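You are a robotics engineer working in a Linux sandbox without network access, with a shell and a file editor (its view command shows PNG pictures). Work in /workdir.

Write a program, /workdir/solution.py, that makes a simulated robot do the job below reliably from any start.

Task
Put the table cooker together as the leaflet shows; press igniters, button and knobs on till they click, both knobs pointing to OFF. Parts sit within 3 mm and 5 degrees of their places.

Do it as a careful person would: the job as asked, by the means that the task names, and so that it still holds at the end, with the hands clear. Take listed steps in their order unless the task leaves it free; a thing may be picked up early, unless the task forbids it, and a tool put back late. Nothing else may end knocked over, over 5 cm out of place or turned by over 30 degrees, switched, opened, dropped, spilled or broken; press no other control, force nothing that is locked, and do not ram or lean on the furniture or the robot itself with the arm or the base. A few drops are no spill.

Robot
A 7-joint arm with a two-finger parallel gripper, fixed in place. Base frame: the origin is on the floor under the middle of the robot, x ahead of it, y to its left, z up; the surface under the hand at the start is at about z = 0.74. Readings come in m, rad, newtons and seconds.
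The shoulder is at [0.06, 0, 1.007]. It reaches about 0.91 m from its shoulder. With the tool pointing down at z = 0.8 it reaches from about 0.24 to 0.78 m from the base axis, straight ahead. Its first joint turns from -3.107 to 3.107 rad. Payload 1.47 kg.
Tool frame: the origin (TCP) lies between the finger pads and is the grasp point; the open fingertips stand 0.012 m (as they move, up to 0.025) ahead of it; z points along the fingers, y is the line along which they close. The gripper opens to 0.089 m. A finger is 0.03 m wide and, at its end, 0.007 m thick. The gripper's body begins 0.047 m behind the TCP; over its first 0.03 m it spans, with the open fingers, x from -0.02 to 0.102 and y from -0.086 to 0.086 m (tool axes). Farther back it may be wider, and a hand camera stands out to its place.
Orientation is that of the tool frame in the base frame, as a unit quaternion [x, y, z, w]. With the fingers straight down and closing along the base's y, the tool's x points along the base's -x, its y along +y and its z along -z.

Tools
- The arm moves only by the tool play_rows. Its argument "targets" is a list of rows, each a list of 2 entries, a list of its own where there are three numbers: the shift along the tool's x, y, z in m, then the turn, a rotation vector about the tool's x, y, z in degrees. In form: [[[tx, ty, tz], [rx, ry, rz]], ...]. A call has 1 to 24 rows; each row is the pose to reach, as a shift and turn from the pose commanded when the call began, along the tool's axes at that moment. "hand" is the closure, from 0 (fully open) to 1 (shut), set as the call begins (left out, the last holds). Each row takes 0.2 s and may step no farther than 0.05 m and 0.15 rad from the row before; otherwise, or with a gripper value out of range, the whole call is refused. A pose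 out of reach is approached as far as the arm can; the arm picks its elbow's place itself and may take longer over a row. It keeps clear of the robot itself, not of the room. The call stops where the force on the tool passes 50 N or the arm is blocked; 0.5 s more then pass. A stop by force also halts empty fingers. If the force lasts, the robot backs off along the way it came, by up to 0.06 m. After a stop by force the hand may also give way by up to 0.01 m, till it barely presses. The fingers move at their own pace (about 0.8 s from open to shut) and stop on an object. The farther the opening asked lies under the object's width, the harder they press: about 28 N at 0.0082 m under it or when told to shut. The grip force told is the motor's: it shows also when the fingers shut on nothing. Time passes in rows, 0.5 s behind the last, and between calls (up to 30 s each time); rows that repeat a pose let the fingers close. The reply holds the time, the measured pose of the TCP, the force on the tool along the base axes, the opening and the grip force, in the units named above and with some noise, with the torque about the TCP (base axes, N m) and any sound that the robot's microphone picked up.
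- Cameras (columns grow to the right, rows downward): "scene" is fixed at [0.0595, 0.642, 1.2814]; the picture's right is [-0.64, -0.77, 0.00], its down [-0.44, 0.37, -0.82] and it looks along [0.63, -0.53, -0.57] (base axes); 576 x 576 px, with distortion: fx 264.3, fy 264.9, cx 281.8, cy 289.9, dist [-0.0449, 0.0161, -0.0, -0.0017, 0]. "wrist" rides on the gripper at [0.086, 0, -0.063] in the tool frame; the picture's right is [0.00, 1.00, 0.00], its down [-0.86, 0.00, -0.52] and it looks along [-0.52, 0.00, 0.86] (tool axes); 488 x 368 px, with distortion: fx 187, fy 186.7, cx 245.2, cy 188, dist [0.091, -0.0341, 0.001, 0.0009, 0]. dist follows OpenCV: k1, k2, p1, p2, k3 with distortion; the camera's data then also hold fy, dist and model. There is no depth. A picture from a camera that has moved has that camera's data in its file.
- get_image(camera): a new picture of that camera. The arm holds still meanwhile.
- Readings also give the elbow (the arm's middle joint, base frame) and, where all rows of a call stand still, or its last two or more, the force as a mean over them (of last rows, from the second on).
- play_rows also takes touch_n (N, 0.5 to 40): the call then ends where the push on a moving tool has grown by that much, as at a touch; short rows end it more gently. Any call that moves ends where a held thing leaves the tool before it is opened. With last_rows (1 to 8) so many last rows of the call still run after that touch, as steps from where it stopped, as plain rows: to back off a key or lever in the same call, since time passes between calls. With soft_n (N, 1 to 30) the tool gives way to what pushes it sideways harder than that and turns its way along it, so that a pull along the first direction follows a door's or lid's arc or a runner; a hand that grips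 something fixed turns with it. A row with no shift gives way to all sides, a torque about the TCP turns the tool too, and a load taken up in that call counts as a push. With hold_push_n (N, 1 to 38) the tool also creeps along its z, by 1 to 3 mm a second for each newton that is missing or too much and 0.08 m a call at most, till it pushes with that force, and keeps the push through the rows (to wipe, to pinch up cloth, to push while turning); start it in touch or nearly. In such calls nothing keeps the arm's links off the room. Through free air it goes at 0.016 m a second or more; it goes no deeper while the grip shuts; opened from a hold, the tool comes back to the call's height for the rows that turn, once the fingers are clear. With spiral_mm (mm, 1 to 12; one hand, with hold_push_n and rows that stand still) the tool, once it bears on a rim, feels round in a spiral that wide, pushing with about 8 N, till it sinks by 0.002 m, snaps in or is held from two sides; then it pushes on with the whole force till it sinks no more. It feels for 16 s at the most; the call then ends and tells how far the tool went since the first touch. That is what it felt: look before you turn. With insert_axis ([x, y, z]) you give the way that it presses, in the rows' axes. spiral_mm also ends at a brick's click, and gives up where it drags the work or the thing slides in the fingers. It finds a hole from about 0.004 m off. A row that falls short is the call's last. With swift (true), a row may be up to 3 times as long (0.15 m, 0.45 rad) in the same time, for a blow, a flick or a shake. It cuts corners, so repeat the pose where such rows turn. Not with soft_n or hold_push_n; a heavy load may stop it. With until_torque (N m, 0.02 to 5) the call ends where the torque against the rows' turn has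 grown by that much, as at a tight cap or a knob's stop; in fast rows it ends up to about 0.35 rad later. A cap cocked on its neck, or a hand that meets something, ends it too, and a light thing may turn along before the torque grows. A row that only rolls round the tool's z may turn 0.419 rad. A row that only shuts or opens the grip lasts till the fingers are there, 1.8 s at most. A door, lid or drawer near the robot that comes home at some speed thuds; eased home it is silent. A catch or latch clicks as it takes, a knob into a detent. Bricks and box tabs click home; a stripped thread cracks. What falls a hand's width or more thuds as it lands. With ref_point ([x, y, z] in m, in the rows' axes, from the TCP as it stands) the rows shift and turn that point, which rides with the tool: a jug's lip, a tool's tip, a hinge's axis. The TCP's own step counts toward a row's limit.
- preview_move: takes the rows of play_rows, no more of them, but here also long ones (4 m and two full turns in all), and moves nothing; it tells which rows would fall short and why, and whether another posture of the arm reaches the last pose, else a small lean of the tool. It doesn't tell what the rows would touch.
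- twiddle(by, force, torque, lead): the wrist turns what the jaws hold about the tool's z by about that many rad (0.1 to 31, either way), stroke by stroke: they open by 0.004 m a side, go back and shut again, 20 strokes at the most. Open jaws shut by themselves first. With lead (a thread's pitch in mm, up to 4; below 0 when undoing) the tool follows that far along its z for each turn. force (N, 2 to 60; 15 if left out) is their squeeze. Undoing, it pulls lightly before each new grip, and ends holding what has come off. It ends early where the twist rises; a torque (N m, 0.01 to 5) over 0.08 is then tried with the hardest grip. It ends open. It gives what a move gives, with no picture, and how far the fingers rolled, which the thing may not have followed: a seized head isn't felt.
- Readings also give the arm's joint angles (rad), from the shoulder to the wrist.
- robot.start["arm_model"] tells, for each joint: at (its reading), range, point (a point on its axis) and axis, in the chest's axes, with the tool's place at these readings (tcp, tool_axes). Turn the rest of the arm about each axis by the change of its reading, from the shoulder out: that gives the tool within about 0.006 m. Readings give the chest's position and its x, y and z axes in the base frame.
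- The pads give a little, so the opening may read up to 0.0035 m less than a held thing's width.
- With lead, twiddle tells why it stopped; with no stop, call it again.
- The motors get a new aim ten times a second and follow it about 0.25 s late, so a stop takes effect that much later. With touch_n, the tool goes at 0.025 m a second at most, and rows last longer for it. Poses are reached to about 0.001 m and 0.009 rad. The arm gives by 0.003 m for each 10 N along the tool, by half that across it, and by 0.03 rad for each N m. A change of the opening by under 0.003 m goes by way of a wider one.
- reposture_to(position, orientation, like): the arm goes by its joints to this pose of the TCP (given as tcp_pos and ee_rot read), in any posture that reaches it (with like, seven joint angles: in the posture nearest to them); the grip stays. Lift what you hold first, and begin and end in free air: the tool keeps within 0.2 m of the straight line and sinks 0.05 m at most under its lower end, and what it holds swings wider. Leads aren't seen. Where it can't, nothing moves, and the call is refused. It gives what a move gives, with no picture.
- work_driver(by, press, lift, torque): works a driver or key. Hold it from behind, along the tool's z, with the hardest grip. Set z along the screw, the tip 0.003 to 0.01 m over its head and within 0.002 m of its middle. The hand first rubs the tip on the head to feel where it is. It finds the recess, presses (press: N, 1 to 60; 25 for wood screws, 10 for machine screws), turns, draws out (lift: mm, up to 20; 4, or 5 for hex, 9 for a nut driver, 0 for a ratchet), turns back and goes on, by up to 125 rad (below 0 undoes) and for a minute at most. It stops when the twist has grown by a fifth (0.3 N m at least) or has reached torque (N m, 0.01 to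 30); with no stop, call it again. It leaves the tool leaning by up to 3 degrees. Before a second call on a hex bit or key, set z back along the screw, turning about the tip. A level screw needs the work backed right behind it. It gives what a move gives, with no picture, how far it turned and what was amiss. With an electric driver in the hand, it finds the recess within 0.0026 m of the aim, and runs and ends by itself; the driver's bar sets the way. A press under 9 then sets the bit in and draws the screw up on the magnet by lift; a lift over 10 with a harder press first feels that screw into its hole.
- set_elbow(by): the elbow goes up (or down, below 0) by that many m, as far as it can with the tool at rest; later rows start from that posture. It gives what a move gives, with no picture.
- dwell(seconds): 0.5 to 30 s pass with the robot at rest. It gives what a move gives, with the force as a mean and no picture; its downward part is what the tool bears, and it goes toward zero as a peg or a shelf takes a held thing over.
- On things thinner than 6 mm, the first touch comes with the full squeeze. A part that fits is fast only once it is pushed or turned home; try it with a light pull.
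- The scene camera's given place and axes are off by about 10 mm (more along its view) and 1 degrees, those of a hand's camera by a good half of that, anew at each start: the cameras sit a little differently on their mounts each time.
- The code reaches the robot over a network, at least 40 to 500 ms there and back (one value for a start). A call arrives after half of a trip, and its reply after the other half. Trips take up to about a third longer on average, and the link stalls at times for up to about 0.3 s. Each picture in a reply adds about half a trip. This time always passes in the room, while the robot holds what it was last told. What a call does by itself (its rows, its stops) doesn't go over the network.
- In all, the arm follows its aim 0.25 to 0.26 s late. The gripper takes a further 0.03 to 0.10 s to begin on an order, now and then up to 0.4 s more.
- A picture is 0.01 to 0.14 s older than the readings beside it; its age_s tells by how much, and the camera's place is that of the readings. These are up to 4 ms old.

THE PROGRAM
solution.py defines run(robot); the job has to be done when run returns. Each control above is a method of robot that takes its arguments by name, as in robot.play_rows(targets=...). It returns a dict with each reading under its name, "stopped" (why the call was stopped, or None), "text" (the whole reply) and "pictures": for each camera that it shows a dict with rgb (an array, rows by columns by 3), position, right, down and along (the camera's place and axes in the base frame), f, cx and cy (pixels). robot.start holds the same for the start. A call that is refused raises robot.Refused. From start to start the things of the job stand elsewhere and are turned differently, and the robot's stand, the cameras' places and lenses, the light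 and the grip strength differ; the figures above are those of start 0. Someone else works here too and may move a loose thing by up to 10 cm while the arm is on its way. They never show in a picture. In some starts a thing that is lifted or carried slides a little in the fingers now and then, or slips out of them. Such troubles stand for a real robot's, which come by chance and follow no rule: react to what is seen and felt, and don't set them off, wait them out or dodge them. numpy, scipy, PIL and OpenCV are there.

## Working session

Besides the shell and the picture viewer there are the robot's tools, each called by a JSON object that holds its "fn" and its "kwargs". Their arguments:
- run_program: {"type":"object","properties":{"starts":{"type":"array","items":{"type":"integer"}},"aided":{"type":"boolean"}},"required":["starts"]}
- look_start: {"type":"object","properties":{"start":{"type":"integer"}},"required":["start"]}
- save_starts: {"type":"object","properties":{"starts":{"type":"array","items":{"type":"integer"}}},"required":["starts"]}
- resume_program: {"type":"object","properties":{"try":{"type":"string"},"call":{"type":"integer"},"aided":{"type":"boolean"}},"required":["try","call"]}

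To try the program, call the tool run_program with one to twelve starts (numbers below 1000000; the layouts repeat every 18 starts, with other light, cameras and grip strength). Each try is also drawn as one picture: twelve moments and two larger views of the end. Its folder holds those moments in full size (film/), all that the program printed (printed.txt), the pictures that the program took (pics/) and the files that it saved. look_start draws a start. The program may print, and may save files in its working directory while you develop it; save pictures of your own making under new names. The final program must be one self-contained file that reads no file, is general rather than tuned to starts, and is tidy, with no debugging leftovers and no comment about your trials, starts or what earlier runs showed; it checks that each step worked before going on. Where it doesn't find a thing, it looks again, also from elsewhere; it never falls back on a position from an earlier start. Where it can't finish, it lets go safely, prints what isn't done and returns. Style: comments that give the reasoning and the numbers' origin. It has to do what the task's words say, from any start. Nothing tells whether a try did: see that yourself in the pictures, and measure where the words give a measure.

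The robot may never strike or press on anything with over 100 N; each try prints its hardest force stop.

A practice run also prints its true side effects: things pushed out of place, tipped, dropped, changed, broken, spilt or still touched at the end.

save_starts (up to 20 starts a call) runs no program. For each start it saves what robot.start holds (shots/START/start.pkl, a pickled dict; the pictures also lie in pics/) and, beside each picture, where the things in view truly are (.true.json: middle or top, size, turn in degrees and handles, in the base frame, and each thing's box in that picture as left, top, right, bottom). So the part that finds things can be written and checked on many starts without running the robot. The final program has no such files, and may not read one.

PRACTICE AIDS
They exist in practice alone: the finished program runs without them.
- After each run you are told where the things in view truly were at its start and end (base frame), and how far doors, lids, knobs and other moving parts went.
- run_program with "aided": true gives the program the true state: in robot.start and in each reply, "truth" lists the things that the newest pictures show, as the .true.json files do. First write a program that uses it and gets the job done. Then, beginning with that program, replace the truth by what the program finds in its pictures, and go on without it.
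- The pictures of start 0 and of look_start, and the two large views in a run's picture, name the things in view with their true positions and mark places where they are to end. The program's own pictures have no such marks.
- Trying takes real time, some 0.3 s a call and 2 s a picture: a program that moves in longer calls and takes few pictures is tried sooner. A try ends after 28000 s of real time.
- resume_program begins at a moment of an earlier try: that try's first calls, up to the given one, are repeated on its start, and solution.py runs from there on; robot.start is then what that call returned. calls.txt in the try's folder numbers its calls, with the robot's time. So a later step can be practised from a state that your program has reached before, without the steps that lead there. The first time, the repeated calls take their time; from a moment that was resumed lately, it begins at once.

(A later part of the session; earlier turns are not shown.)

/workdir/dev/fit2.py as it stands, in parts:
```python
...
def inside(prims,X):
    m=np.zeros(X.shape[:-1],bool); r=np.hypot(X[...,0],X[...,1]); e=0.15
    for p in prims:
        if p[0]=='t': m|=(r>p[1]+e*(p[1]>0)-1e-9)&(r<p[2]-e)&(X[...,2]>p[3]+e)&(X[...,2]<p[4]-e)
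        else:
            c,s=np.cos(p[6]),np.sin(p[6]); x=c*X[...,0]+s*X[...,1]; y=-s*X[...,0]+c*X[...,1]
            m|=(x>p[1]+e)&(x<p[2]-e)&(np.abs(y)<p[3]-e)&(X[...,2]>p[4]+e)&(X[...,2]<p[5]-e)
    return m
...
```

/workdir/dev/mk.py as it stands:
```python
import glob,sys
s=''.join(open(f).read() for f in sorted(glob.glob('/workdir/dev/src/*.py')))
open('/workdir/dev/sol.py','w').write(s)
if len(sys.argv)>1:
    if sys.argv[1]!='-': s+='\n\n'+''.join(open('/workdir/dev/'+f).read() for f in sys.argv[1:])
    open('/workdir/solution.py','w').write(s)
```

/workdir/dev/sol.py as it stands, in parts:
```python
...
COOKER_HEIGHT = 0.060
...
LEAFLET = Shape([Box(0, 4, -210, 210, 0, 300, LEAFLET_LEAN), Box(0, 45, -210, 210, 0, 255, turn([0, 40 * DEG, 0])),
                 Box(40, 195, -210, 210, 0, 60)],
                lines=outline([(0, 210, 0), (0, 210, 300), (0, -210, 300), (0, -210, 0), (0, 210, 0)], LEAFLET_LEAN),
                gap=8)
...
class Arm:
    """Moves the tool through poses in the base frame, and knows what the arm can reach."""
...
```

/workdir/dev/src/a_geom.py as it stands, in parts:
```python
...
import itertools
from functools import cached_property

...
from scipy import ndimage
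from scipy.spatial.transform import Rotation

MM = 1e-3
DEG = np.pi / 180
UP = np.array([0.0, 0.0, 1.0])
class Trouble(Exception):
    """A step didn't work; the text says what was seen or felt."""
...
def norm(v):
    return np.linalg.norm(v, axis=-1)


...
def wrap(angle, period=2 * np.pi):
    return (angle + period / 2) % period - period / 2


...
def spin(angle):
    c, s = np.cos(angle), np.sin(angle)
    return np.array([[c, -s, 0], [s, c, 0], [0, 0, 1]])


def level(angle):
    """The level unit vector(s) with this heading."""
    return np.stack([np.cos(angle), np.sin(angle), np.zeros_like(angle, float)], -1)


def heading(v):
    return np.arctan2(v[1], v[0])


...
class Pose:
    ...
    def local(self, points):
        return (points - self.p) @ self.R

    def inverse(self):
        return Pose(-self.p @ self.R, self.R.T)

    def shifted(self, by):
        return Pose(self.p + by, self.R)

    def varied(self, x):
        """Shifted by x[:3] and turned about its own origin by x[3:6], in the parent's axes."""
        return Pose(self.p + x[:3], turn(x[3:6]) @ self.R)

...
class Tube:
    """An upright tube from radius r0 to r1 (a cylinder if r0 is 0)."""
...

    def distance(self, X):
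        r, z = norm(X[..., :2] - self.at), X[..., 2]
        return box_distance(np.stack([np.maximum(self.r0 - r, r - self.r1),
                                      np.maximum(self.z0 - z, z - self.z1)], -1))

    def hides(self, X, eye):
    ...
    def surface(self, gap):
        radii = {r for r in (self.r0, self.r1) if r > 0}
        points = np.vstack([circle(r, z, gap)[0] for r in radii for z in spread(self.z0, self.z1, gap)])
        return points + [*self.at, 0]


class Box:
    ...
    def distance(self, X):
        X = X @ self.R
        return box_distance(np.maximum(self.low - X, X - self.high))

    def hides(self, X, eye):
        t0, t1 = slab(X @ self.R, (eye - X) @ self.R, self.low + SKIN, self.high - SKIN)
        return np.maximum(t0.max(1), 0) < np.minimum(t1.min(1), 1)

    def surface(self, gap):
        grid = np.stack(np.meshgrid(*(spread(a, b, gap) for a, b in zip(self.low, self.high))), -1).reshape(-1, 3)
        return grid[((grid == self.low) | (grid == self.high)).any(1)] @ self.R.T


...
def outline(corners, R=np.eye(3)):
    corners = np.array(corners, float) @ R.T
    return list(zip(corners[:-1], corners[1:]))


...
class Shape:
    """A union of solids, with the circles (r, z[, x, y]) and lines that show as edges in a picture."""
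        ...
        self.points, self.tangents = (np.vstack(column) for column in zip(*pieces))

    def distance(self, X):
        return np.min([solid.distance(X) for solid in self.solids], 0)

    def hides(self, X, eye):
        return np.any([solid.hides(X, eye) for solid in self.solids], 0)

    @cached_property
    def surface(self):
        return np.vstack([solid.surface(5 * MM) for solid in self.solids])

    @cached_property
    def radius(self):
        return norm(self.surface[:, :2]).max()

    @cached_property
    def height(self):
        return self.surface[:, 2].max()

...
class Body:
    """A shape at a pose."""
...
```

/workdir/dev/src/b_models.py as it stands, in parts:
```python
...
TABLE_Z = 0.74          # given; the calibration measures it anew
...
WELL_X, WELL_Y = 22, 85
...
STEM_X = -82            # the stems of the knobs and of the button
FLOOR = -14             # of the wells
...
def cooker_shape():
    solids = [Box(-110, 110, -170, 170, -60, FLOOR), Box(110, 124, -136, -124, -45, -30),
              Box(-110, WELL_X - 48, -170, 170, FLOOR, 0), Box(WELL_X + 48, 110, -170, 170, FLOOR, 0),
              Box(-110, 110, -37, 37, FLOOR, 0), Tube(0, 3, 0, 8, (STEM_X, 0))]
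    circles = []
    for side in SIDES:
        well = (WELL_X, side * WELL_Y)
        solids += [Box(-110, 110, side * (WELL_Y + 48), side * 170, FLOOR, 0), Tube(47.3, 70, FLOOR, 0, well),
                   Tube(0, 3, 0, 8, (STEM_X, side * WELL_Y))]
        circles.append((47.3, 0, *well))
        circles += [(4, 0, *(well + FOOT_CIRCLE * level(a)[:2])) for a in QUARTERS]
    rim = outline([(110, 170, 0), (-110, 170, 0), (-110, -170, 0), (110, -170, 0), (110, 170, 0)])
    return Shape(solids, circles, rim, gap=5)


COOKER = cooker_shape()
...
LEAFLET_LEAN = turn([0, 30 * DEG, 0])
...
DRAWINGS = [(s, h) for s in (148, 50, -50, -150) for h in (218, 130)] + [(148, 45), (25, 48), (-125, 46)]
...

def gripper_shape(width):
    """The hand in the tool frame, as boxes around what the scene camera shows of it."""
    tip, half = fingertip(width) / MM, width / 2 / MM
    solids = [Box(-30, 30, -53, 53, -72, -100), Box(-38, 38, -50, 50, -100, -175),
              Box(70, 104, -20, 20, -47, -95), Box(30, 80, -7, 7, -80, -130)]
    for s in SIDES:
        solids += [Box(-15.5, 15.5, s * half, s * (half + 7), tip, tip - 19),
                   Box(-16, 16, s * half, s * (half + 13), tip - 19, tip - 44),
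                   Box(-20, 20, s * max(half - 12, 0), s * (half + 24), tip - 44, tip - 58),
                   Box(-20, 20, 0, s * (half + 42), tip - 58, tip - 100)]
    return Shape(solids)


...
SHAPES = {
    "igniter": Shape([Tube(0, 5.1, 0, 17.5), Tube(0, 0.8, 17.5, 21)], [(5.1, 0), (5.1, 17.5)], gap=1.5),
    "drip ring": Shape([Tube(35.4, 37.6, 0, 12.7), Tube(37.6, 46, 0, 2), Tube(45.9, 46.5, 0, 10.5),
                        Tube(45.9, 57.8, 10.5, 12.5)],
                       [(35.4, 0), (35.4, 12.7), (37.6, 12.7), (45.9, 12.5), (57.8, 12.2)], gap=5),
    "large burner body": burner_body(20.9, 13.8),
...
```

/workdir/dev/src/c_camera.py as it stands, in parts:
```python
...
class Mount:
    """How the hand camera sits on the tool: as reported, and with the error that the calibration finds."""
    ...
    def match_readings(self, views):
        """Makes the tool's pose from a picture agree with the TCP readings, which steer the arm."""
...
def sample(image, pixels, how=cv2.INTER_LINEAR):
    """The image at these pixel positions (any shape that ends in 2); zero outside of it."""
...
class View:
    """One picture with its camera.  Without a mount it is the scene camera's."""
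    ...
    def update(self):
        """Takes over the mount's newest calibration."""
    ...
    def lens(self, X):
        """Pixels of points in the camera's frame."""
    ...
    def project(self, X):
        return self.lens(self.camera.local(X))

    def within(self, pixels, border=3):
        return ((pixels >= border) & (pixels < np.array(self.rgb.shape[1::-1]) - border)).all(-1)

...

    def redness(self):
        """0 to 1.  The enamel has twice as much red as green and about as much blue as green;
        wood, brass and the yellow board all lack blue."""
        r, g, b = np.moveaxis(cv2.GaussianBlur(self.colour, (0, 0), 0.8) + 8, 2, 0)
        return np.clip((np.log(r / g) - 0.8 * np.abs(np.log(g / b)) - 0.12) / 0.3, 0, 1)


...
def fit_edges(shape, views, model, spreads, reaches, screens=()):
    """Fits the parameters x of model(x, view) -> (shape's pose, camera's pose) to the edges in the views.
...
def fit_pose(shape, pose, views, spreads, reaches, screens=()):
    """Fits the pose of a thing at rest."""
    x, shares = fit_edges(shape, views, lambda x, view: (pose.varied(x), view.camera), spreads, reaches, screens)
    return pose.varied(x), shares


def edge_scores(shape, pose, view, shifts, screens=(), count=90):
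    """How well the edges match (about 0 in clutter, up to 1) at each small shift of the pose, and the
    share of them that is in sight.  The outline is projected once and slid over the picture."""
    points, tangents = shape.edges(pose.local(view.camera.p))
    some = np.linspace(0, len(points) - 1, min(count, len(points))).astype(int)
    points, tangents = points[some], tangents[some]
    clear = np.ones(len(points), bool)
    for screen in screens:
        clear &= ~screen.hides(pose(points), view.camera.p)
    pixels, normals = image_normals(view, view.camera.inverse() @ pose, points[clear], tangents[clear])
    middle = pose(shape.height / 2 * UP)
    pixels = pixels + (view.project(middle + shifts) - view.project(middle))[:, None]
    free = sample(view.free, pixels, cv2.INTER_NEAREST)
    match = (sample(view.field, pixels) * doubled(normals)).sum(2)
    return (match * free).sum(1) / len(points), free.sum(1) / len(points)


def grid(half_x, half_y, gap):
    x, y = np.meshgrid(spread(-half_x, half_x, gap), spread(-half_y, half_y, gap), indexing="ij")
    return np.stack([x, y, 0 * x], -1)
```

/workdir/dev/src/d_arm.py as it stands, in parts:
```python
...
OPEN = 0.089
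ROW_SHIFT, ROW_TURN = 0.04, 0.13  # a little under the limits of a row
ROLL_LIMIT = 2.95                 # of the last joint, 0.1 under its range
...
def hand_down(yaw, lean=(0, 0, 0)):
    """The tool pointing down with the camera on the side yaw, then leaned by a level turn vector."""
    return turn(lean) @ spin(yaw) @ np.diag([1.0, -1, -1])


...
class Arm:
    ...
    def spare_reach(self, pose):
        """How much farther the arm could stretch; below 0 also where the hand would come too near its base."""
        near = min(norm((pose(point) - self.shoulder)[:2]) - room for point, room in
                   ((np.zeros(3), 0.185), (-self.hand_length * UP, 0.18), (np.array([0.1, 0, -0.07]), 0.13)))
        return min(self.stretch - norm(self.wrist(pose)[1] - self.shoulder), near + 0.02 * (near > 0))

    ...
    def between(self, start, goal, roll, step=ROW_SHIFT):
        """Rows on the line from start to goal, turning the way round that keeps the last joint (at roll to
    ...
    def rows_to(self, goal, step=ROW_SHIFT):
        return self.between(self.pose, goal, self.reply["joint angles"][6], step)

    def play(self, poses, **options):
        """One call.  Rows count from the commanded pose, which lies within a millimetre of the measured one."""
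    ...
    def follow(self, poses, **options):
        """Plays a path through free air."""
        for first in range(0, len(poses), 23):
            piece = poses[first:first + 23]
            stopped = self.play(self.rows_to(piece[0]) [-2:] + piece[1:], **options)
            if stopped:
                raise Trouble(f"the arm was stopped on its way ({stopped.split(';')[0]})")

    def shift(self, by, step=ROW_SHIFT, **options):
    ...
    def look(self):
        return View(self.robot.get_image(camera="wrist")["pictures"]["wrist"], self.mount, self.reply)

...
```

View /workdir/start0/pics/000_scene.png

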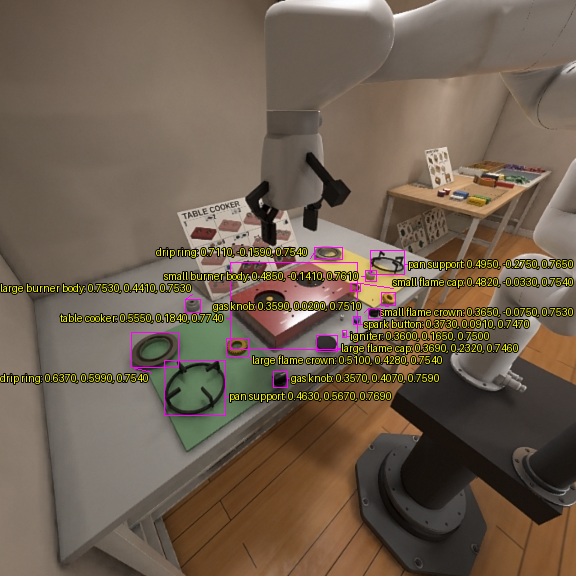

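View /workdir/start0/pics/000_wrist.png

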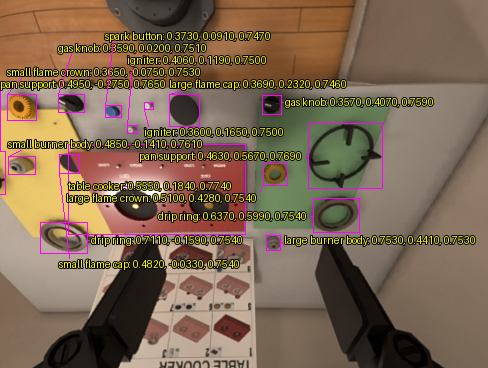

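```bash
cd /workdir; cat dev/t1.py; cat dev/sheet.py; cat dev/short.py; python3 -c "
import json,pickle,numpy as np
d=json.load(open('shots/3/pics/000_scene.true.json'))
print(type(d)); 
for t in (d if isinstance(d,list) else d['things']): print(t)
for s in range(18):
    r=pickle.load(open(f'shots/{s}/start.pkl','rb'))
    print(s, np.round(r['tcp_pos'],3), np.round(r['ee_rot'],2), np.round(r['pictures']['scene']['position'],2), np.round(r['chest position'],3), r['pictures']['wrist']['rgb'].shape, round(r['pictures']['wrist']['f']))
"; ls shots/3/pics
```

```text
from sol import *
import pickle, json, time
out=[]
for i in range(18):
    s=pickle.load(open(f'../shots/{i}/start.pkl','rb'))
    v=View(s['pictures']['scene']); r=v.redness()
    out.append(cv2.resize((r*255).astype('u1'),(300,300)))
class Rb: start=s
a=Arm(Rb); print(a.shoulder,a.hand_length,a.wrist_offset,a.stretch,a.roll(a.pose),s['joint angles'],a.spare_reach(a.pose))
m=[]
for i in (0,1,2):
    s=pickle.load(open(f'../shots/{i}/start.pkl','rb')); v=View(s['pictures']['wrist'],Mount(s),s); im=v.rgb[...,::-1].copy(); im[v.free==0,1]+=60; m.append(cv2.resize(im,(600,452))); print(v.grain)
cv2.imwrite('../view/a.png',np.vstack([np.vstack([np.hstack(out[r*6:r*6+6]) for r in range(3)])[...,None].repeat(3,2),np.hstack(m)]))
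import pickle, cv2, numpy as np, sys
P=pickle.load(open(sys.argv[1]+'/pics.pkl','rb'))
idx=eval(sys.argv[2]) if len(sys.argv)>2 else range(len(P))
idx=[i for i in idx if i<len(P)]
cols=int(sys.argv[3]) if len(sys.argv)>3 else 4
I=[]
for i in idx:
    im=(255*(P[i]['rgb'][...,::-1]/255.)**0.75).astype('u1').copy()
    if im.shape[0]!=368: im=cv2.resize(im,(368,368)); im=np.pad(im,((0,0),(0,120),(0,0)))
    cv2.putText(im,f"{i} {P[i].get('tag','')}",(5,20),0,0.6,(255,0,255),2); I.append(im)
while len(I)%cols: I.append(0*I[0])
cv2.imwrite('/workdir/view/a.png',np.vstack([np.hstack(I[r:r+cols]) for r in range(0,len(I),cols)]))
import sys,re
for l in sys.stdin:
    l=re.sub(r"'stopped in row \d+': (\"[^\"]*\"|'[^']*'),? ?","",l)
    l=re.sub(r"; the commanded pose[^\"]*?(got|one)","",l)
    l=re.sub(r"M \[[^\]]*\] ","",l)
    l=l.replace("the force on the tool changed by as much as was asked","TOUCH").replace("'mean force'","mf").replace("the tool went since the first touch","went").replace("'stopped': ","").replace("stopped in ","")
    print(l.rstrip()[:int(sys.argv[1]) if len(sys.argv)>1 else 300])
<class 'dict'>
{'name': 'table cooker', 'centre': [0.333, 0.381, 0.774], 'size': [0.34, 0.234, 0.069], 'yaw': -45.0, 'tilt': 0, 'foot_top_z': [0.74, 0.809], 'box': [204, 275, 315, 344]}
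{'name': 'drip ring', 'centre': [0.192, 0.73, 0.754], 'size': [0.116, 0.113, 0.013], 'yaw': 31.0, 'tilt': 0, 'foot_top_z': [0.748, 0.761], 'box': [221, 264, 245, 275]}
{'name': 'large burner body', 'centre': [0.13, 0.353, 0.753], 'size': [0.042, 0.042, 0.027], 'yaw': 22.0, 'tilt': 0, 'foot_top_z': [0.74, 0.767], 'box': [194, 309, 208, 320]}
{'name': 'large flame crown', 'centre': [0.139, 0.603, 0.754], 'size': [0.056, 0.056, 0.012], 'yaw': -80.0, 'tilt': 0, 'foot_top_z': [0.748, 0.76], 'box': [210, 278, 223, 286]}
{'name': 'large flame cap', 'centre': [0.078, 0.527, 0.754], 'size': [0.058, 0.058, 0.012], 'yaw': 71.0, 'tilt': 0, 'foot_top_z': [0.748, 0.76], 'box': [191, 286, 205, 294]}
{'name': 'pan support', 'centre': [-0.07, 0.632, 0.765], 'size': [0.135, 0.135, 0.042], 'yaw': 28.0, 'tilt': 5, 'foot_top_z': [0.736, 0.794], 'box': [153, 269, 186, 287]}
{'name': 'drip ring', 'centre': [0.691, 0.163, 0.754], 'size': [0.116, 0.113, 0.013], 'yaw': -90.0, 'tilt': 0, 'foot_top_z': [0.748, 0.761], 'box': [356, 332, 396, 358]}
{'name': 'small burner body', 'centre': [0.656, 0.305, 0.759], 'size': [0.034, 0.034, 0.027], 'yaw': 92.0, 'tilt': 22, 'foot_top_z': [0.737, 0.78], 'box': [347, 314, 359, 324]}
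{'name': 'small flame crown', 'centre': [0.556, 0.245, 0.754], 'size': [0.044, 0.044, 0.012], 'yaw': 91.0, 'tilt': 0, 'foot_top_z': [0.748, 0.76], 'box': [320, 325, 334, 336]}
{'name': 'small flame cap', 'centre': [0.263, 0.202, 0.746], 'size': [0.046, 0.046, 0.012], 'yaw': -180.0, 'tilt': 0, 'foot_top_z': [0.74, 0.752], 'box': [226, 336, 241, 346]}
{'name': 'pan support', 'centre': [0.539, 0.005, 0.765], 'size': [0.135, 0.135, 0.042], 'yaw': -97.0, 'tilt': 5, 'foot_top_z': [0.736, 0.794], 'box': [308, 358, 365, 412]}
{'name': 'igniter', 'centre': [0.18, 0.281, 0.75], 'size': [0.01, 0.01, 0.021], 'yaw': 157.0, 'tilt': 0, 'foot_top_z': [0.74, 0.761]}
{'name': 'gas knob', 'centre': [0.05, 0.429, 0.759], 'size': [0.032, 0.032, 0.022], 'yaw': 27.0, 'tilt': 0, 'foot_top_z': [0.748, 0.77], 'box': [180, 298, 189, 306]}
{'name': 'igniter', 'centre': [0.215, 0.269, 0.75], 'size': [0.01, 0.01, 0.021], 'yaw': 164.0, 'tilt': 0, 'foot_top_z': [0.74, 0.761]}
{'name': 'gas knob', 'centre': [0.47, 0.207, 0.759], 'size': [0.032, 0.032, 0.022], 'yaw': -82.0, 'tilt': 0, 'foot_top_z': [0.748, 0.77], 'box': [295, 332, 306, 342]}
{'name': 'spark button', 'centre': [0.329, 0.109, 0.747], 'size': [0.02, 0.02, 0.015], 'yaw': 58.0, 'tilt': 0, 'foot_top_z': [0.74, 0.755], 'box': [249, 357, 256, 366]}
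0 [0.39  0.353 1.1  ] [0. 1. 0. 0.] [0.06 0.64 1.28] [ 0.    -0.     1.007] (368, 488, 3) 187
1 [0.49  0.045 1.012] [ 0.  1. -0.  0.] [0.06 0.49 1.28] [-0.     0.     1.007] (368, 488, 3) 187
2 [ 0.424 -0.019  1.104] [-0.  1.  0.  0.] [0.22 0.5  1.44] [-0.     0.     1.007] (368, 488, 3) 187
3 [0.154 0.396 1.107] [0. 1. 0. 0.] [ 0.4  -0.49  1.28] [ 0.    -0.     1.007] (368, 488, 3) 187
4 [ 0.385 -0.006  1.06 ] [0. 1. 0. 0.] [0.4  0.49 1.44] [-0.     0.     1.007] (368, 488, 3) 187
5 [ 0.389 -0.046  1.062] [0. 1. 0. 0.] [ 0.06 -0.64  1.28] [0.    0.    1.007] (368, 488, 3) 187
6 [0.501 0.08  1.034] [0. 1. 0. 0.] [ 0.23 -0.49  1.44] [-0.    -0.     1.007] (368, 488, 3) 187
7 [0.    0.489 1.066] [0. 1. 0. 0.] [0.4  0.5  1.44] [-0.    -0.     1.007] (368, 488, 3) 187
8 [ 0.424 -0.185  1.007] [0. 1. 0. 0.] [0.4  0.49 1.44] [-0.     0.     1.007] (368, 488, 3) 187
9 [ 0.304 -0.272  1.083] [0. 1. 0. 0.] [0.22 0.49 1.44] [-0.    -0.     1.007] (368, 488, 3) 187
10 [ 0.442 -0.136  1.056] [0. 1. 0. 0.] [0.22 0.49 1.44] [-0.    -0.     1.007] (368, 488, 3) 187
11 [0.45  0.084 1.055] [0. 1. 0. 0.] [0.06 0.49 1.44] [-0.     0.     1.007] (368, 488, 3) 187
12 [0.426 0.037 1.091] [0. 1. 0. 0.] [ 0.23 -0.64  1.28] [-0.    -0.     1.007] (368, 488, 3) 187
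13 [0.365 0.14  1.11 ] [0. 1. 0. 0.] [0.06 0.64 1.28] [ 0.    -0.     1.007] (368, 488, 3) 187
14 [0.362 0.27  1.084] [0. 1. 0. 0.] [0.06 0.64 1.28] [-0.     0.     1.007] (368, 488, 3) 187
15 [ 0.385 -0.131  1.075] [-0.  1.  0.  0.] [0.23 0.49 1.28] [0.    0.    1.007] (368, 488, 3) 187
16 [0.317 0.381 1.031] [0. 1. 0. 0.] [ 0.4  -0.49  1.44] [0.    0.    1.007] (368, 488, 3) 187
17 [ 0.341 -0.314  1.109] [0. 1. 0. 0.] [ 0.22 -0.64  1.28] [-0.    -0.     1.007] (368, 488, 3) 187
000_scene.json
000_scene.png
000_scene.true.json
000_wrist.json
000_wrist.png
000_wrist.true.json
```

```bash
cd /workdir/dev && python3 - <<'EOF'
import re
def sub(f,a,b):
    s=open(f).read(); assert s.count(a)==1,(f,a,s.count(a)); open(f,'w').write(s.replace(a,b))
sub('src/d_arm.py','''        for first in range(0, len(poses), 23):
            piece = poses[first:first + 23]
            stopped = self.play(self.rows_to(piece[0]) [-2:] + piece[1:], **options)
            if stopped:
                raise Trouble(f"the arm was stopped on its way ({stopped.split(';')[0]})")
''','''        for first in range(0, len(poses), 24):
            piece = poses[first:first + 24]
            stopped = self.play(piece, **options)
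            if stopped:
                raise Trouble(f"the arm was stopped on its way ({stopped.split(';')[0]})")
            if norm(piece[-1].p - self.pose.p) > 8 * MM:
                raise Trouble("the arm fell short of its aim")
''')
sub('src/d_arm.py','ROW_SHIFT, ROW_TURN = 0.04, 0.13','ROW_SHIFT, ROW_TURN = 0.04, 0.125')
sub('src/c_camera.py','''    middle = pose(shape.height / 2 * UP)
    pixels = pixels + (view.project(middle + shifts) - view.project(middle))[:, None]
''','''    slopes = (view.project(pose(points[clear]) + MM * np.eye(3)[:, None]) - pixels) / MM
    pixels = pixels + np.tensordot(shifts, slopes, 1)
''')
sub('src/a_geom.py','''    @cached_property
    def reach(self):
        return norm(self.surface).max()
''','''    @cached_property
    def bounds(self):
        return self.surface.min(0), self.surface.max(0)
''')
sub('src/a_geom.py','''    def distance(self, X):
        return self.shape.distance(self.pose.local(X))
''','''    def clearance(self, X, enough=0.03):
        """The least distance to these points, as far as it is under enough."""
        X, (low, high) = self.pose.local(X), self.shape.bounds
        X = X[((X > low - enough) & (X < high + enough)).all(1)]
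        return min(self.shape.distance(X).min(), enough) if len(X) else enough
''')
sub('src/b_models.py','''                   Tube(0, 3, 0, 8, (STEM_X, side * WELL_Y))]''','''                   Tube(0, 3, 0, 8, (STEM_X, side * WELL_Y)), Tube(0, 9 + 1.5 * side, FLOOR, 2, well)]''')
sub('src/b_models.py','''def gripper_shape(width):''','''BOARD = Shape([Box(-175, 175, -130, 130, 0, 8)],
              lines=outline([(175, 130, 8), (-175, 130, 8), (-175, -130, 8), (175, -130, 8), (175, 130, 8)]), gap=8)


def gripper_shape(width):''')
EOF
cat > src/e_table.py <<'EOF'


# ------------------------------------------------------------------ the table

@lru_cache(maxsize=None)
def hand_points(millimetres):
    """Points on the hand at this opening: close together on the fingers, farther apart behind them."""
    shape = gripper_shape(millimetres * MM)
    return np.vstack([solid.surface((5 if solid.high[2] > -0.01 else 12) * MM) for solid in shape.solids])


class Part(Body):
    def __init__(self, kind, pose):
        super().__init__(SHAPES[kind], pose)
        self.kind, self.seat = kind, None


class Table:
    """What is known to stand on the table."""

    def __init__(self):
        self.z, self.cooker, self.leaflet, self.boards, self.parts = TABLE_Z, None, None, [], []

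    @property
    def fixtures(self):
        return [body for body in (self.cooker, self.leaflet) if body]

    def clearance(self, points, skip=()):
        bodies = [body for body in self.fixtures + self.boards + self.parts if body not in skip]
        return min([points[:, 2].min() - self.z] + [body.clearance(points) for body in bodies])


class Mover:
    """Takes the hand, and what it holds, from place to place without touching anything."""

    def __init__(self, arm, table):
        self.arm, self.table = arm, table
        self.held, self.grip = None, None  # the part in the hand, and its pose in the tool frame

    def room(self, pose, width, skip=()):
        """The least gap between the arm at this pose and the things on the table."""
        links = self.arm.links(pose)
        return min([self.table.clearance(pose(hand_points(round(width / MM))), skip)]
                   + [body.clearance(links, 0.1) - 0.06 for body in self.table.fixtures])

    def free_room(self, pose):
        room = self.room(pose, self.arm.width, [self.held])
        if self.held:
            room = min(room, self.table.clearance((pose @ self.grip)(self.held.shape.surface), [self.held]))
        return room

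    def reaches(self, pose, spare=0.012):
        return self.arm.spare_reach(pose) > spare and abs(self.arm.roll(pose)) < ROLL_LIMIT

    def route(self, goal):
        """The lowest clear way to the goal: straight, over the top, or by way of the cooker's middle."""
        start = self.arm.pose
        ends = self.free_room(start), self.free_room(goal)
        low = min(start.p[2], goal.p[2])
        for z, detour in itertools.product(low + np.array([0, 0.03, 0.06, 0.09, 0.13, 0.18, 0.25]), (False, True)):
            corners = [pose.shifted(max(z - pose.p[2], 0) * UP) for pose in (start, goal)]
            if detour:
                middle = np.array([*self.table.cooker.pose.p[:2], max(z, self.table.z + 0.15)])
                halfway = self.arm.between(*corners, self.arm.roll(start))
                corners.insert(1, Pose(middle, halfway[len(halfway) // 2].R))
            path, roll = [start], self.arm.reply["joint angles"][6]
            for corner in [*corners, goal]:
                if norm(corner.p - path[-1].p) > MM or corner is goal:
                    # The arm lags by a quarter of a second: a repeated row keeps it from cutting the corner.
                    path += self.arm.between(path[-1], corner, roll) + [corner] * (corner is not goal)
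                    roll += wrap(self.arm.roll(corner) - roll)

            def clear(pose):
                near_end = min(room - MM + 0.3 * norm(pose.p - end.p) for room, end in zip(ends, (start, goal)))
                return self.free_room(pose) > min(0.015, near_end)

            least = min(0, self.arm.spare_reach(start) - 2 * MM)
            if all(self.arm.spare_reach(pose) > least for pose in path) and all(map(clear, path[1:])):
                return path[1:]
        raise Trouble("there is no clear way for the arm")

    def travel(self, goal, **options):
        self.arm.follow(self.route(goal), **options)

    def viewpoints(self, target, distance, slant=0.0):
        """Poses from which the hand camera sees the target past the fingers, the best first.  The slant is
        the wanted angle between the line of sight and the vertical."""
        camera, bearing, options = self.arm.mount.camera.p, self.arm.bearing(target), []
        for swing, lean, inward in itertools.product(np.array([0, 30, -30, 60, -60, 90, -90]) * DEG,
                                                     np.array([0, 15, 30, 45, 58]) * DEG,
                                                     np.array([5, 18, 31]) * DEG):
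            # The picture spans from 13 degrees outside the tool's axis to the fingertips, 45 degrees inside.
            R = hand_down(bearing + swing, -lean * level(bearing + swing + np.pi / 2))
            pose = Pose(target - R @ (distance * np.array([-np.sin(inward), 0, np.cos(inward)]) + camera), R)
            cost = abs(abs(lean - inward) - slant) + 0.15 * abs(swing) + 0.2 * lean + 0.3 * abs(inward - 25 * DEG)
            options.append((cost, pose))
        for _, pose in sorted(options, key=lambda option: option[0]):
            eye = pose(camera)
            if (self.reaches(pose) and self.free_room(pose) > 0.02
                    and not any(body.hides(target[None], eye)[0] for body in self.table.fixtures)):
                yield pose

    def look_at(self, target, distance, slant=0.0):
        """A picture of the target from about this distance, or None if the arm can't take one."""
        for farther in (0, 0.05, 0.1):
            for pose in itertools.islice(self.viewpoints(target, distance + farther, slant), 3):
                try:
                    path = self.route(pose)
                except Trouble:
                    continue
                self.arm.follow(path)
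                return self.arm.look()
        return None
EOF
cat > src/f_cooker.py <<'EOF'


# ------------------------------------------------ finding the cooker and the leaflet

def red_at(views, points):
    """From -1 (not red) to 1 (red) at these points, over the views that show them; 0 where none does."""
    total = count = 0
    for view in views:
        pixels = view.project(points)
        seen = sample(view.free, pixels) * (view.camera.local(points)[..., 2] > 0.05)
        total, count = total + seen * sample(2 * view.redness - 1, pixels), count + seen
    return total / np.maximum(count, 1)


def spot_cooker(views, z):
    """The cooker's rough pose, from the red of its top plate, and how well that fits (up to 1)."""
    ground, patch = grid(0.9, 0.9, 6 * MM) + z * UP, grid(0.24, 0.24, 6 * MM)
    red, best = red_at(views, ground).astype(np.float32), (-1, None)
    for yaw in np.arange(0, 360, 3) * DEG:
        x, y = np.moveaxis(patch @ spin(yaw)[:, :2] / MM, 2, 0)
        enamel = (abs(x) < 110) & (abs(y) < 170) & (np.hypot(x - WELL_X, abs(y) - WELL_Y) > 47)
        rest = (abs(x) < 135) & (abs(y) < 195) & ~enamel
        scores = cv2.filter2D(red, -1, (enamel / enamel.sum() - rest / rest.sum()) / 2, borderType=cv2.BORDER_CONSTANT)
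        scores[ground @ level(yaw) < 0] = -1  # its knobs face whoever is to work at it
        if scores.max() > best[0]:
            best = scores.max(), Pose(ground.reshape(-1, 3)[scores.argmax()], spin(yaw))
    return best[::-1]


def slide_to_edges(shape, pose, views, span, gap, yaws=(0,), screens=()):
    """The best match of the edges among the level shifts within span and these turns, and its score."""
    shifts, best = grid(span, span, gap).reshape(-1, 3), (-1, pose)
    for yaw in yaws:
        turned = Pose(pose.p, spin(yaw) @ pose.R)
        match, seen = np.sum([edge_scores(shape, turned, view, shifts, screens, 160) for view in views], 0)
        scores = match / np.maximum(seen, 0.4)
        if scores.max() > best[0]:
            best = scores.max(), turned.shifted(shifts[scores.argmax()])
    return best[::-1]


def calibrate(mount, views, rough):
    """Finds the hand camera's true place on the tool, together with the cooker's pose, from views of the
    cooker with the hand turned and leaned in several ways.  Returns that pose."""
    mount.match_readings(views)
    corners, sightings = COOKER.points[::20], []
    for view in views:
        view.update()
        pose = slide_to_edges(COOKER, rough, [view], 0.024, 1.5 * MM, np.array([-2, -1, 0, 1, 2]) * DEG)[0]
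        pose = fit_pose(COOKER, pose, [view], [0.01] * 3 + [0.03] * 3, (5, 3, 2))[0]
        sightings.append(view.project(pose(corners)))

    def model(x, view):
        return rough.varied(np.array([*x[:3], 0, 0, x[3]])), view.tool @ mount.reported.varied(x[4:])

    spreads = np.array([0.05, 0.05, 0.01, 0.1] + [0.01] * 3 + [0.02] * 3)

    def misfit(x):
        gaps = [(view.lens((model(x, view)[1].inverse() @ model(x, view)[0])(corners)) - pixels)[view.within(pixels)]
                for view, pixels in zip(views, sightings)]
        return np.concatenate([np.vstack(gaps).ravel(), x / spreads])

    first = least_squares(misfit, np.zeros(10), x_scale=spreads, loss="cauchy", f_scale=2).x
    x, shares = fit_edges(COOKER, views, lambda x, view: model(first + x, view), spreads, (3, 2, 1.5, 1, 1))
    if np.median(shares[:, 0]) < 0.45:
        raise Trouble("the cooker's edges don't fit the pictures")
    mount.error = (first + x)[4:]
    for view in views:
        view.update()
    return model(first + x, views[0])[0]


def find_leaflet(views, cooker, table_z):
    """The leaflet's pose behind the cooker, by its red drawings and then its outline; None if none is seen."""
    middles = np.array([(0, s, h) for s, h in DRAWINGS]) * MM
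    paper = np.array([(0, s, h) for s in (100, 0, -100) for h in (174, 262)] + [(0, 0, 130), (0, 0, 218)]) * MM
    around = grid(0.015, 0.008, 8 * MM).reshape(-1, 3)[:, [2, 0, 1]]
    red, white = ((points[:, None] + around).reshape(-1, 3) @ LEAFLET_LEAN.T for points in (middles, paper))
    feet = cooker(grid(0.12, 0.16, 8 * MM).reshape(-1, 3) + [0.25, 0, table_z - cooker.p[2]])
    best = 0.25, None
    for yaw in np.arange(-18, 19, 3) * DEG:
        R = spin(yaw) @ cooker.R
        scores = (red_at(views, feet[:, None] + red @ R.T).mean(1) - red_at(views, feet[:, None] + white @ R.T).mean(1))
        if scores.max() > best[0]:
            best = scores.max(), Pose(feet[scores.argmax()], R)
    return best[1]
EOF
sed -i 's/^from functools import cached_property/from functools import cached_property, lru_cache/; s/^from scipy.spatial.transform import Rotation/from scipy.optimize import least_squares\nfrom scipy.spatial.transform import Rotation/' src/a_geom.py
python3 - <<'EOF'
s=open('src/c_camera.py').read()
s=s.replace("    def redness(self):","    @cached_property\n    def redness(self):")
open('src/c_camera.py','w').write(s)
EOF
cat > t2.py <<'EOF'
from sol import *
import pickle, json, time
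def truth(i):
    T={}
    out=[]
    for c in ('scene','wrist'):
        d=json.load(open(f'/workdir/shots/{i}/pics/000_{c}.true.json'))
        for t in d['things']:
            if not any(o['name']==t['name'] and norm(np.array(o['centre'])-t['centre'])<0.002 for o in out): out.append(t)
    return out
def cooker_truth(T):
    t=[t for t in T if t['name']=='table cooker'][0]; R=spin((t['yaw']+90)*DEG); p=np.array(t['centre'])-R@[0.007,0,0]; p[2]=0.8
    return Pose(p,R)
if __name__=='__main__':
  for i in range(18):
    s=pickle.load(open(f'../shots/{i}/start.pkl','rb'))
    V=[View(s['pictures']['scene']),View(s['pictures']['wrist'],Mount(s),s)]
    t=time.time(); p,sc=spot_cooker(V,0.8); T=truth(i); c=cooker_truth(T)
    t1=time.time(); L=find_leaflet(V,p,0.74)
    print(i,round(float(sc),2),np.round(c.local(p.p)/MM),round(heading(c.R.T@p.R[:,0])/DEG),round(t1-t,1), None if L is None else (np.round(c.local(L.p)/MM),round(heading(c.R.T@L.R[:,0])/DEG)),round(time.time()-t1,1), [(np.round(c.local(np.array(t['centre']))/MM)[:2],t['yaw']-round(heading(c.R[:,0])/DEG)) for t in T if 'leaf' in t['name']])
EOF
python3 mk.py && python3 t2.py
```

```text
0 0.54 [-2. -4.  0.] 0 1.6 (array([192., -20., -60.]), -3) 2.1 []
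1 0.47 [-4.  8.  0.] 0 1.1 (array([198.,  24., -60.]), 0) 2.2 [(array([297.,  13.]), -86.0)]
2 0.75 [ 2. 10.  0.] 0 1.5 (array([188., -38., -60.]), 0) 2.3 []
3 0.62 [ 7. -4.  0.] 0 1.2 (array([201.,  28., -60.]), -3) 2.4 []
4 0.73 [-8. -6.  0.] 0 1.1 (array([202.,  34., -60.]), -3) 2.3 []
5 0.62 [ 6. -2.  0.] 0 1.1 (array([184., 110., -60.]), -3) 2.5 []
6 0.8 [-10.   4.   0.] 0 1.2 (array([192.,  28., -60.]), 0) 2.5 []
7 0.56 [-0.  4.  0.] 3 1.2 (array([186.,   6., -60.]), 3) 2.3 []
8 0.77 [-10.  -2.   0.] 0 1.2 (array([184., -10., -60.]), 0) 2.3 []
9 0.65 [-12.  -8.   0.] 0 1.0 (array([174.,  24., -60.]), 0) 2.4 []
10 0.67 [ 2. -4.  0.] 0 1.0 (array([212.,  60., -60.]), -9) 2.4 []
11 0.7 [-6.  0.  0.] 0 1.1 (array([188., -16., -60.]), -3) 2.3 []
12 0.65 [  0. -14.   0.] 0 1.3 (array([210., -14., -60.]), 0) 2.3 []
13 0.53 [ 0. 18.  0.] 0 1.3 (array([202.,  10., -60.]), 0) 2.2 []
14 0.57 [-4.  4.  0.] 0 1.0 (array([198., -20., -60.]), 3) 2.2 []
15 0.5 [2. 2. 0.] 0 1.0 (array([196., -14., -60.]), 0) 2.2 []
16 0.61 [12.  9.  0.] 3 1.1 (array([190.,  19., -60.]), -3) 2.3 [(array([281.,   0.]), -90.0)]
17 0.73 [-6. -2.  0.] 0 1.4 (array([180., -10., -60.]), -3) 2.4 []
```

```bash
cd /workdir/dev && cat > rec.py <<'EOF'
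import pickle, time as _time
_look, _scene = Arm.look, Arm.look_scene
REC = []
def _keep(view, arm):
    r = {k: arm.reply[k] for k in ("tcp_pos", "ee_rot", "width", "time_s") if k in arm.reply}
    REC.append(dict(picture=view.picture, reply=r, wrist=view.mount is not None, tag=TAG[0], rgb=view.rgb))
    return view
TAG = [""]
Arm.look = lambda self: _keep(_look(self), self)
Arm.look_scene = lambda self: _keep(_scene(self), self)
class Spy:
    def __init__(self, robot):
        self.r, self.start, self.Refused, self.truth, self.calls = robot, robot.start, robot.Refused, [], 0
    def __getattr__(self, name):
        def call(**kw):
            out = getattr(self.r, name)(**kw); self.calls += 1
            if out.get("truth"): self.truth.append((len(REC), out["truth"]))
            return out
        return call
EOF
cat > e4.py <<'EOF'
def run(robot):
    robot = Spy(robot); t0 = _time.time()
    arm, table = Arm(robot), Table(); mover = Mover(arm, table)
    extra = {}
    try:
        first = [View(robot.start["pictures"]["scene"]), View(robot.start["pictures"]["wrist"], arm.mount, robot.start)]
        rough, score = spot_cooker(first, table.z + COOKER_HEIGHT)
        table.cooker = Body(COOKER, rough)
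        bearing = arm.bearing(rough.p); side = -np.sign(arm.reply["joint angles"][6])
        views = []
        for swing, pitch, sway in np.array([(150, 0, 0), (90, 25, 0), (30, 0, 20), (-30, 30, 0), (-90, 0, -20), (-150, 0, 0)]) * DEG:
            yaw = bearing + side * swing
            R = hand_down(yaw, sway * level(yaw) - pitch * level(yaw + np.pi / 2))
            pose = Pose(rough.p - R @ (0.24 * np.array([-np.sin(20 * DEG), 0, np.cos(20 * DEG)]) + arm.mount.camera.p), R)
            mover.travel(pose); views.append(arm.look())
            print(np.round(arm.reply["joint angles"], 2), round(arm.roll(pose), 2), np.round(arm.pose.p - pose.p, 4))
        cooker = table.cooker.pose = calibrate(arm.mount, views, rough)
        print("cooker", np.round(cooker.p, 4), round(heading(cooker.R[:, 0]) / DEG, 2), np.round(arm.mount.error / ([MM] * 3 + [DEG] * 3), 2))
        L = find_leaflet(first + views, cooker, table.z)
        table.leaflet = Body(LEAFLET, L); print("leaflet", np.round(cooker.local(L.p), 3))
        spots = [(230, 350), (40, 330), (-140, 380), (-170, 190), (-170, 0), (-170, -190), (-140, -380), (40, -330), (230, -350)]
        for x, y in spots:
            v = mover.look_at(cooker(np.array([x, -side * y, -50]) * MM), 0.25)
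            print((x, -side * y), v is not None, np.round(arm.pose.p, 2), np.round(arm.reply["joint angles"], 1), round(arm.roll(arm.pose), 1))
    finally:
        pickle.dump(dict(start=robot.start, rec=REC, truth=robot.truth), open("rec.pkl", "wb"))
        print("calls", robot.calls, "time", arm.reply["time_s"], round(_time.time() - t0))
EOF
python3 mk.py rec.py e4.py
```

```text
(no output)
```

{"fn": "run_program", "kwargs": {"starts": [0,3], "aided": true}}

```text
start 0: the program ran to its end; ended at 57 s after 30 calls; force stops 0; side effects: none; picture: runs/006_start0/film.png
truly, at the start (base frame, m): table cooker middle [0.555, 0.184, 0.774], turned -90.0 degrees; drip ring middle [0.637, 0.599, 0.754], turned 127.0 degrees; large burner body middle [0.753, 0.441, 0.753], turned 37.0 degrees; large flame crown middle [0.51, 0.428, 0.754], turned 52.0 degrees; large flame cap middle [0.369, 0.232, 0.746], turned 174.0 degrees; pan support middle [0.463, 0.567, 0.769], turned 97.0 degrees; drip ring middle [0.711, -0.159, 0.754], turned 173.0 degrees; small burner body middle [0.485, -0.141, 0.761], turned -30.0 degrees; small flame crown middle [0.365, -0.075, 0.753], turned 0.0 degrees; small flame cap middle [0.482, -0.033, 0.754], turned -180.0 degrees; pan support middle [0.495, -0.275, 0.765], turned 151.0 degrees; igniter middle [0.36, 0.165, 0.75], turned 179.0 degrees; gas knob middle [0.357, 0.407, 0.759], turned 166.0 degrees; igniter middle [0.406, 0.119, 0.75], turned -65.0 degrees; gas knob middle [0.359, 0.02, 0.751], turned 146.0 degrees; spark button middle [0.373, 0.091, 0.747], turned 6.0 degrees
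truly, at the end (base frame, m): table cooker middle [0.555, 0.184, 0.774], turned -90.0 degrees; drip ring middle [0.637, 0.599, 0.754], turned 127.0 degrees; large burner body middle [0.753, 0.441, 0.753], turned 37.0 degrees; large flame crown middle [0.51, 0.428, 0.754], turned 52.0 degrees; large flame cap middle [0.369, 0.232, 0.746], turned 174.0 degrees; pan support middle [0.463, 0.567, 0.769], turned 97.0 degrees; drip ring middle [0.711, -0.159, 0.754], turned 173.0 degrees; small burner body middle [0.485, -0.141, 0.761], turned -30.0 degrees; small flame crown middle [0.365, -0.075, 0.753], turned 0.0 degrees; small flame cap middle [0.482, -0.033, 0.754], turned -180.0 degrees; pan support middle [0.495, -0.275, 0.765], turned 151.0 degrees; igniter middle [0.36, 0.165, 0.75], turned 179.0 degrees; gas knob middle [0.357, 0.407, 0.759], turned 166.0 degrees; gas knob middle [0.359, 0.02, 0.751], turned 146.0 degrees; spark button middle [0.373, 0.091, 0.747], turned 6.0 degrees; green prep board middle [0.524, 0.511, 0.747], turned -91.0 degrees
[ 0.53  0.19 -0.2   1.84  0.04  1.12 -2.65] -2.62 [ 0.0024  0.0002 -0.0046]
[ 0.31  0.28 -0.3   1.76  0.52  1.3  -2.1 ] -1.74 [-0.0022  0.      0.0054]
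[ 0.48  0.49 -0.44  1.46  0.44  1.51 -0.91] -0.61 [-0.0001 -0.001  -0.0006]
[ 0.47 -0.25  0.07  2.53 -0.64  0.54  1.21] 0.74 [0.0001 0.0008 0.0003]
[ 0.37  0.75 -0.03  0.97  0.02  1.77  1.57] 1.58 [ 0.0007  0.0003 -0.001 ]
[ 0.51  0.18 -0.16  1.84  0.04  1.12  2.59] 2.62 [ 0.0003 -0.0001 -0.0001]
cooker [0.5478 0.1843 0.7999] -0.1 [ 5.21  3.36  2.15 -0.12 -0.74  0.29]
leaflet [ 0.186 -0.016 -0.06 ]
(230, np.float64(-350.0)) True [ 0.72 -0.15  0.92] [-0.2  0.6 -0.   1.5  0.   0.8 -0. ] 0.0
(40, np.float64(-330.0)) True [ 0.53 -0.13  0.92] [-0.2 -0.  -0.1  2.3 -0.   0.6  0. ] 0.0
(-140, np.float64(-380.0)) True [ 0.36 -0.16  0.92] [-0.4 -0.6 -0.1  2.8 -0.1  0.7  0.1] 0.0
(-170, np.float64(-190.0)) True [ 0.32 -0.    0.92] [-0.  -1.   0.   3.   0.   0.9  0. ] 0.0
(-170, np.float64(-0.0)) True [0.32 0.16 0.91] [ 0.4 -0.8  0.2  2.9  0.2  0.7 -0.1] 0.0
(-170, np.float64(190.0)) True [0.34 0.33 0.92] [ 0.5 -0.2  0.3  2.5  0.1  0.6 -0.1] 0.0
(-140, np.float64(380.0)) True [0.37 0.51 0.91] [ 0.6  0.3  0.4  1.9 -0.2  0.7  0.1] 0.0
(40, np.float64(330.0)) True [0.54 0.48 0.91] [ 0.6  0.6  0.3  1.5 -0.2  0.8  0.1] 0.0
(230, np.float64(350.0)) True [0.7  0.48 0.9 ] [ 0.5  0.9  0.2  1.1 -0.2  0.6  0.1] -0.0
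calls 30 time 56.7 85

start 3: the program ran to its end; ended at 58 s after 30 calls; force stops 0; side effects: none; picture: runs/006_start3/film.png
truly, at the start (base frame, m): table cooker middle [0.333, 0.381, 0.774], turned -45.0 degrees; drip ring middle [0.192, 0.73, 0.754], turned 31.0 degrees; large burner body middle [0.13, 0.353, 0.753], turned 22.0 degrees; large flame crown middle [0.139, 0.603, 0.754], turned -80.0 degrees; large flame cap middle [0.078, 0.527, 0.754], turned 71.0 degrees; pan support middle [-0.07, 0.632, 0.765], turned 28.0 degrees; drip ring middle [0.691, 0.163, 0.754], turned -90.0 degrees; small burner body middle [0.656, 0.305, 0.759], turned 92.0 degrees; small flame crown middle [0.556, 0.245, 0.754], turned 91.0 degrees; small flame cap middle [0.263, 0.202, 0.746], turned -180.0 degrees; pan support middle [0.539, 0.005, 0.765], turned -97.0 degrees; igniter middle [0.18, 0.281, 0.75], turned 157.0 degrees; gas knob middle [0.05, 0.429, 0.759], turned 27.0 degrees; igniter middle [0.215, 0.269, 0.75], turned 164.0 degrees; gas knob middle [0.47, 0.207, 0.759], turned -82.0 degrees; spark button middle [0.329, 0.109, 0.747], turned 58.0 degrees
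truly, at the end (base frame, m): table cooker middle [0.333, 0.381, 0.774], turned -45.0 degrees; drip ring middle [0.192, 0.73, 0.754], turned 31.0 degrees; large burner body middle [0.13, 0.353, 0.753], turned 22.0 degrees; large flame crown middle [0.139, 0.603, 0.754], turned -80.0 degrees; large flame cap middle [0.078, 0.527, 0.754], turned 71.0 degrees; pan support middle [-0.07, 0.632, 0.765], turned 28.0 degrees; drip ring middle [0.691, 0.163, 0.754], turned -90.0 degrees; small burner body middle [0.656, 0.305, 0.759], turned 92.0 degrees; small flame crown middle [0.556, 0.245, 0.754], turned 91.0 degrees; small flame cap middle [0.263, 0.202, 0.746], turned -180.0 degrees; pan support middle [0.539, 0.005, 0.765], turned -97.0 degrees; gas knob middle [0.05, 0.429, 0.759], turned 27.0 degrees; gas knob middle [0.47, 0.207, 0.759], turned -82.0 degrees; spark button middle [0.329, 0.109, 0.747], turned 58.0 degrees; green prep board middle [0.103, 0.597, 0.747], turned -45.0 degrees; table cooker leaflet middle [0.52, 0.61, 0.873], turned -46.0 degrees
[ 1.13  0.01 -0.2   2.05  0.01  1.08 -2.62] -2.62 [-0.0011 -0.0003 -0.0008]
[ 0.91  0.15 -0.32  1.95  0.47  1.25 -2.12] -1.76 [0.0014 0.001  0.0008]
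[ 1.07  0.3  -0.41  1.71  0.36  1.42 -0.9 ] -0.63 [ 0.0003 -0.0006  0.0004]
[ 0.79 -0.47  0.37  2.71 -0.37  0.51  1.04] 0.76 [-0.0003  0.0009  0.0006]
[ 0.65  0.54  0.4   1.37 -0.16  1.64  1.69] 1.58 [-0.0003 -0.0004 -0.0011]
[ 0.61  0.    0.33  2.05 -0.    1.09  2.62] 2.62 [-0.0003 -0.0009  0.0005]
cooker [0.3283 0.3764 0.7997] 45.43 [ 1.58  1.2   1.12 -0.03  0.37  0.21]
leaflet [ 0.202  0.032 -0.06 ]
(230, np.float64(-350.0)) True [0.69 0.27 0.92] [ 0.1  0.6  0.4  1.4 -0.3  0.9  0.2] 0.0
(40, np.float64(-330.0)) True [0.54 0.16 0.92] [-0.1  0.   0.4  2.3  0.   0.6 -0. ] -0.0
(-140, np.float64(-380.0)) True [0.44 0.01 0.92] [-0.2 -0.4  0.2  2.7  0.2  0.6 -0.1] 0.0
(-170, np.float64(-190.0)) True [0.29 0.1  0.92] [ 0.2 -1.1  0.3  3.   0.3  0.9 -0.2] -0.0
(-170, np.float64(-0.0)) True [0.17 0.2  0.93] [ 0.6 -1.   0.4  2.8  0.4  1.3 -0.4] 0.0
(-170, np.float64(190.0)) True [0.07 0.33 0.92] [ 0.9 -0.8  0.7  2.8  0.7  0.8 -0.5] 0.0
(-140, np.float64(380.0)) True [-0.03  0.49  0.92] [ 0.5 -0.   1.3  2.3  0.1  0.6 -0.1] 0.0
(40, np.float64(330.0)) True [0.12 0.58 0.91] [ 0.7  0.4  0.9  1.9 -0.5  0.7  0.3] -0.0
(230, np.float64(350.0)) True [0.23 0.73 0.92] [ 1.   1.   0.6  0.9 -0.6  1.1  0.2] -0.0
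calls 30 time 57.6 85
```

```bash
cd /workdir/dev; python3 -c "
import pickle,numpy as np
s=pickle.load(open('../shots/0/start.pkl','rb')); print(np.round(s['arm_model']['range'],2))"
cat > sheet.py <<'EOF'
import pickle, cv2, numpy as np, sys
P=pickle.load(open(sys.argv[1]+'/rec.pkl','rb'))['rec']
idx=eval(sys.argv[2]) if len(sys.argv)>2 else range(len(P))
idx=[i for i in idx if i<len(P)]
cols=int(sys.argv[3]) if len(sys.argv)>3 else 4
I=[]
for i in idx:
    im=(255*(P[i]['rgb'][...,::-1]/255.)**0.75).astype('u1').copy()
    if im.shape[0]!=368: im=cv2.resize(im,(368,368)); im=np.pad(im,((0,0),(0,120),(0,0)))
    cv2.putText(im,f"{i} {P[i].get('tag','')}",(5,20),0,0.6,(255,0,255),2); I.append(im)
while len(I)%cols: I.append(0*I[0])
cv2.imwrite('/workdir/view/a.png',np.vstack([np.hstack(I[r:r+cols]) for r in range(0,len(I),cols)]))
EOF
python3 sheet.py ../runs/006_start0
```

```text
[[-3.05  3.05]
 [-2.02  2.06]
 [-3.05  3.05]
 [-0.05  3.16]
 [-3.05  3.05]
 [-1.66  3.11]
 [-3.05  3.05]]
```

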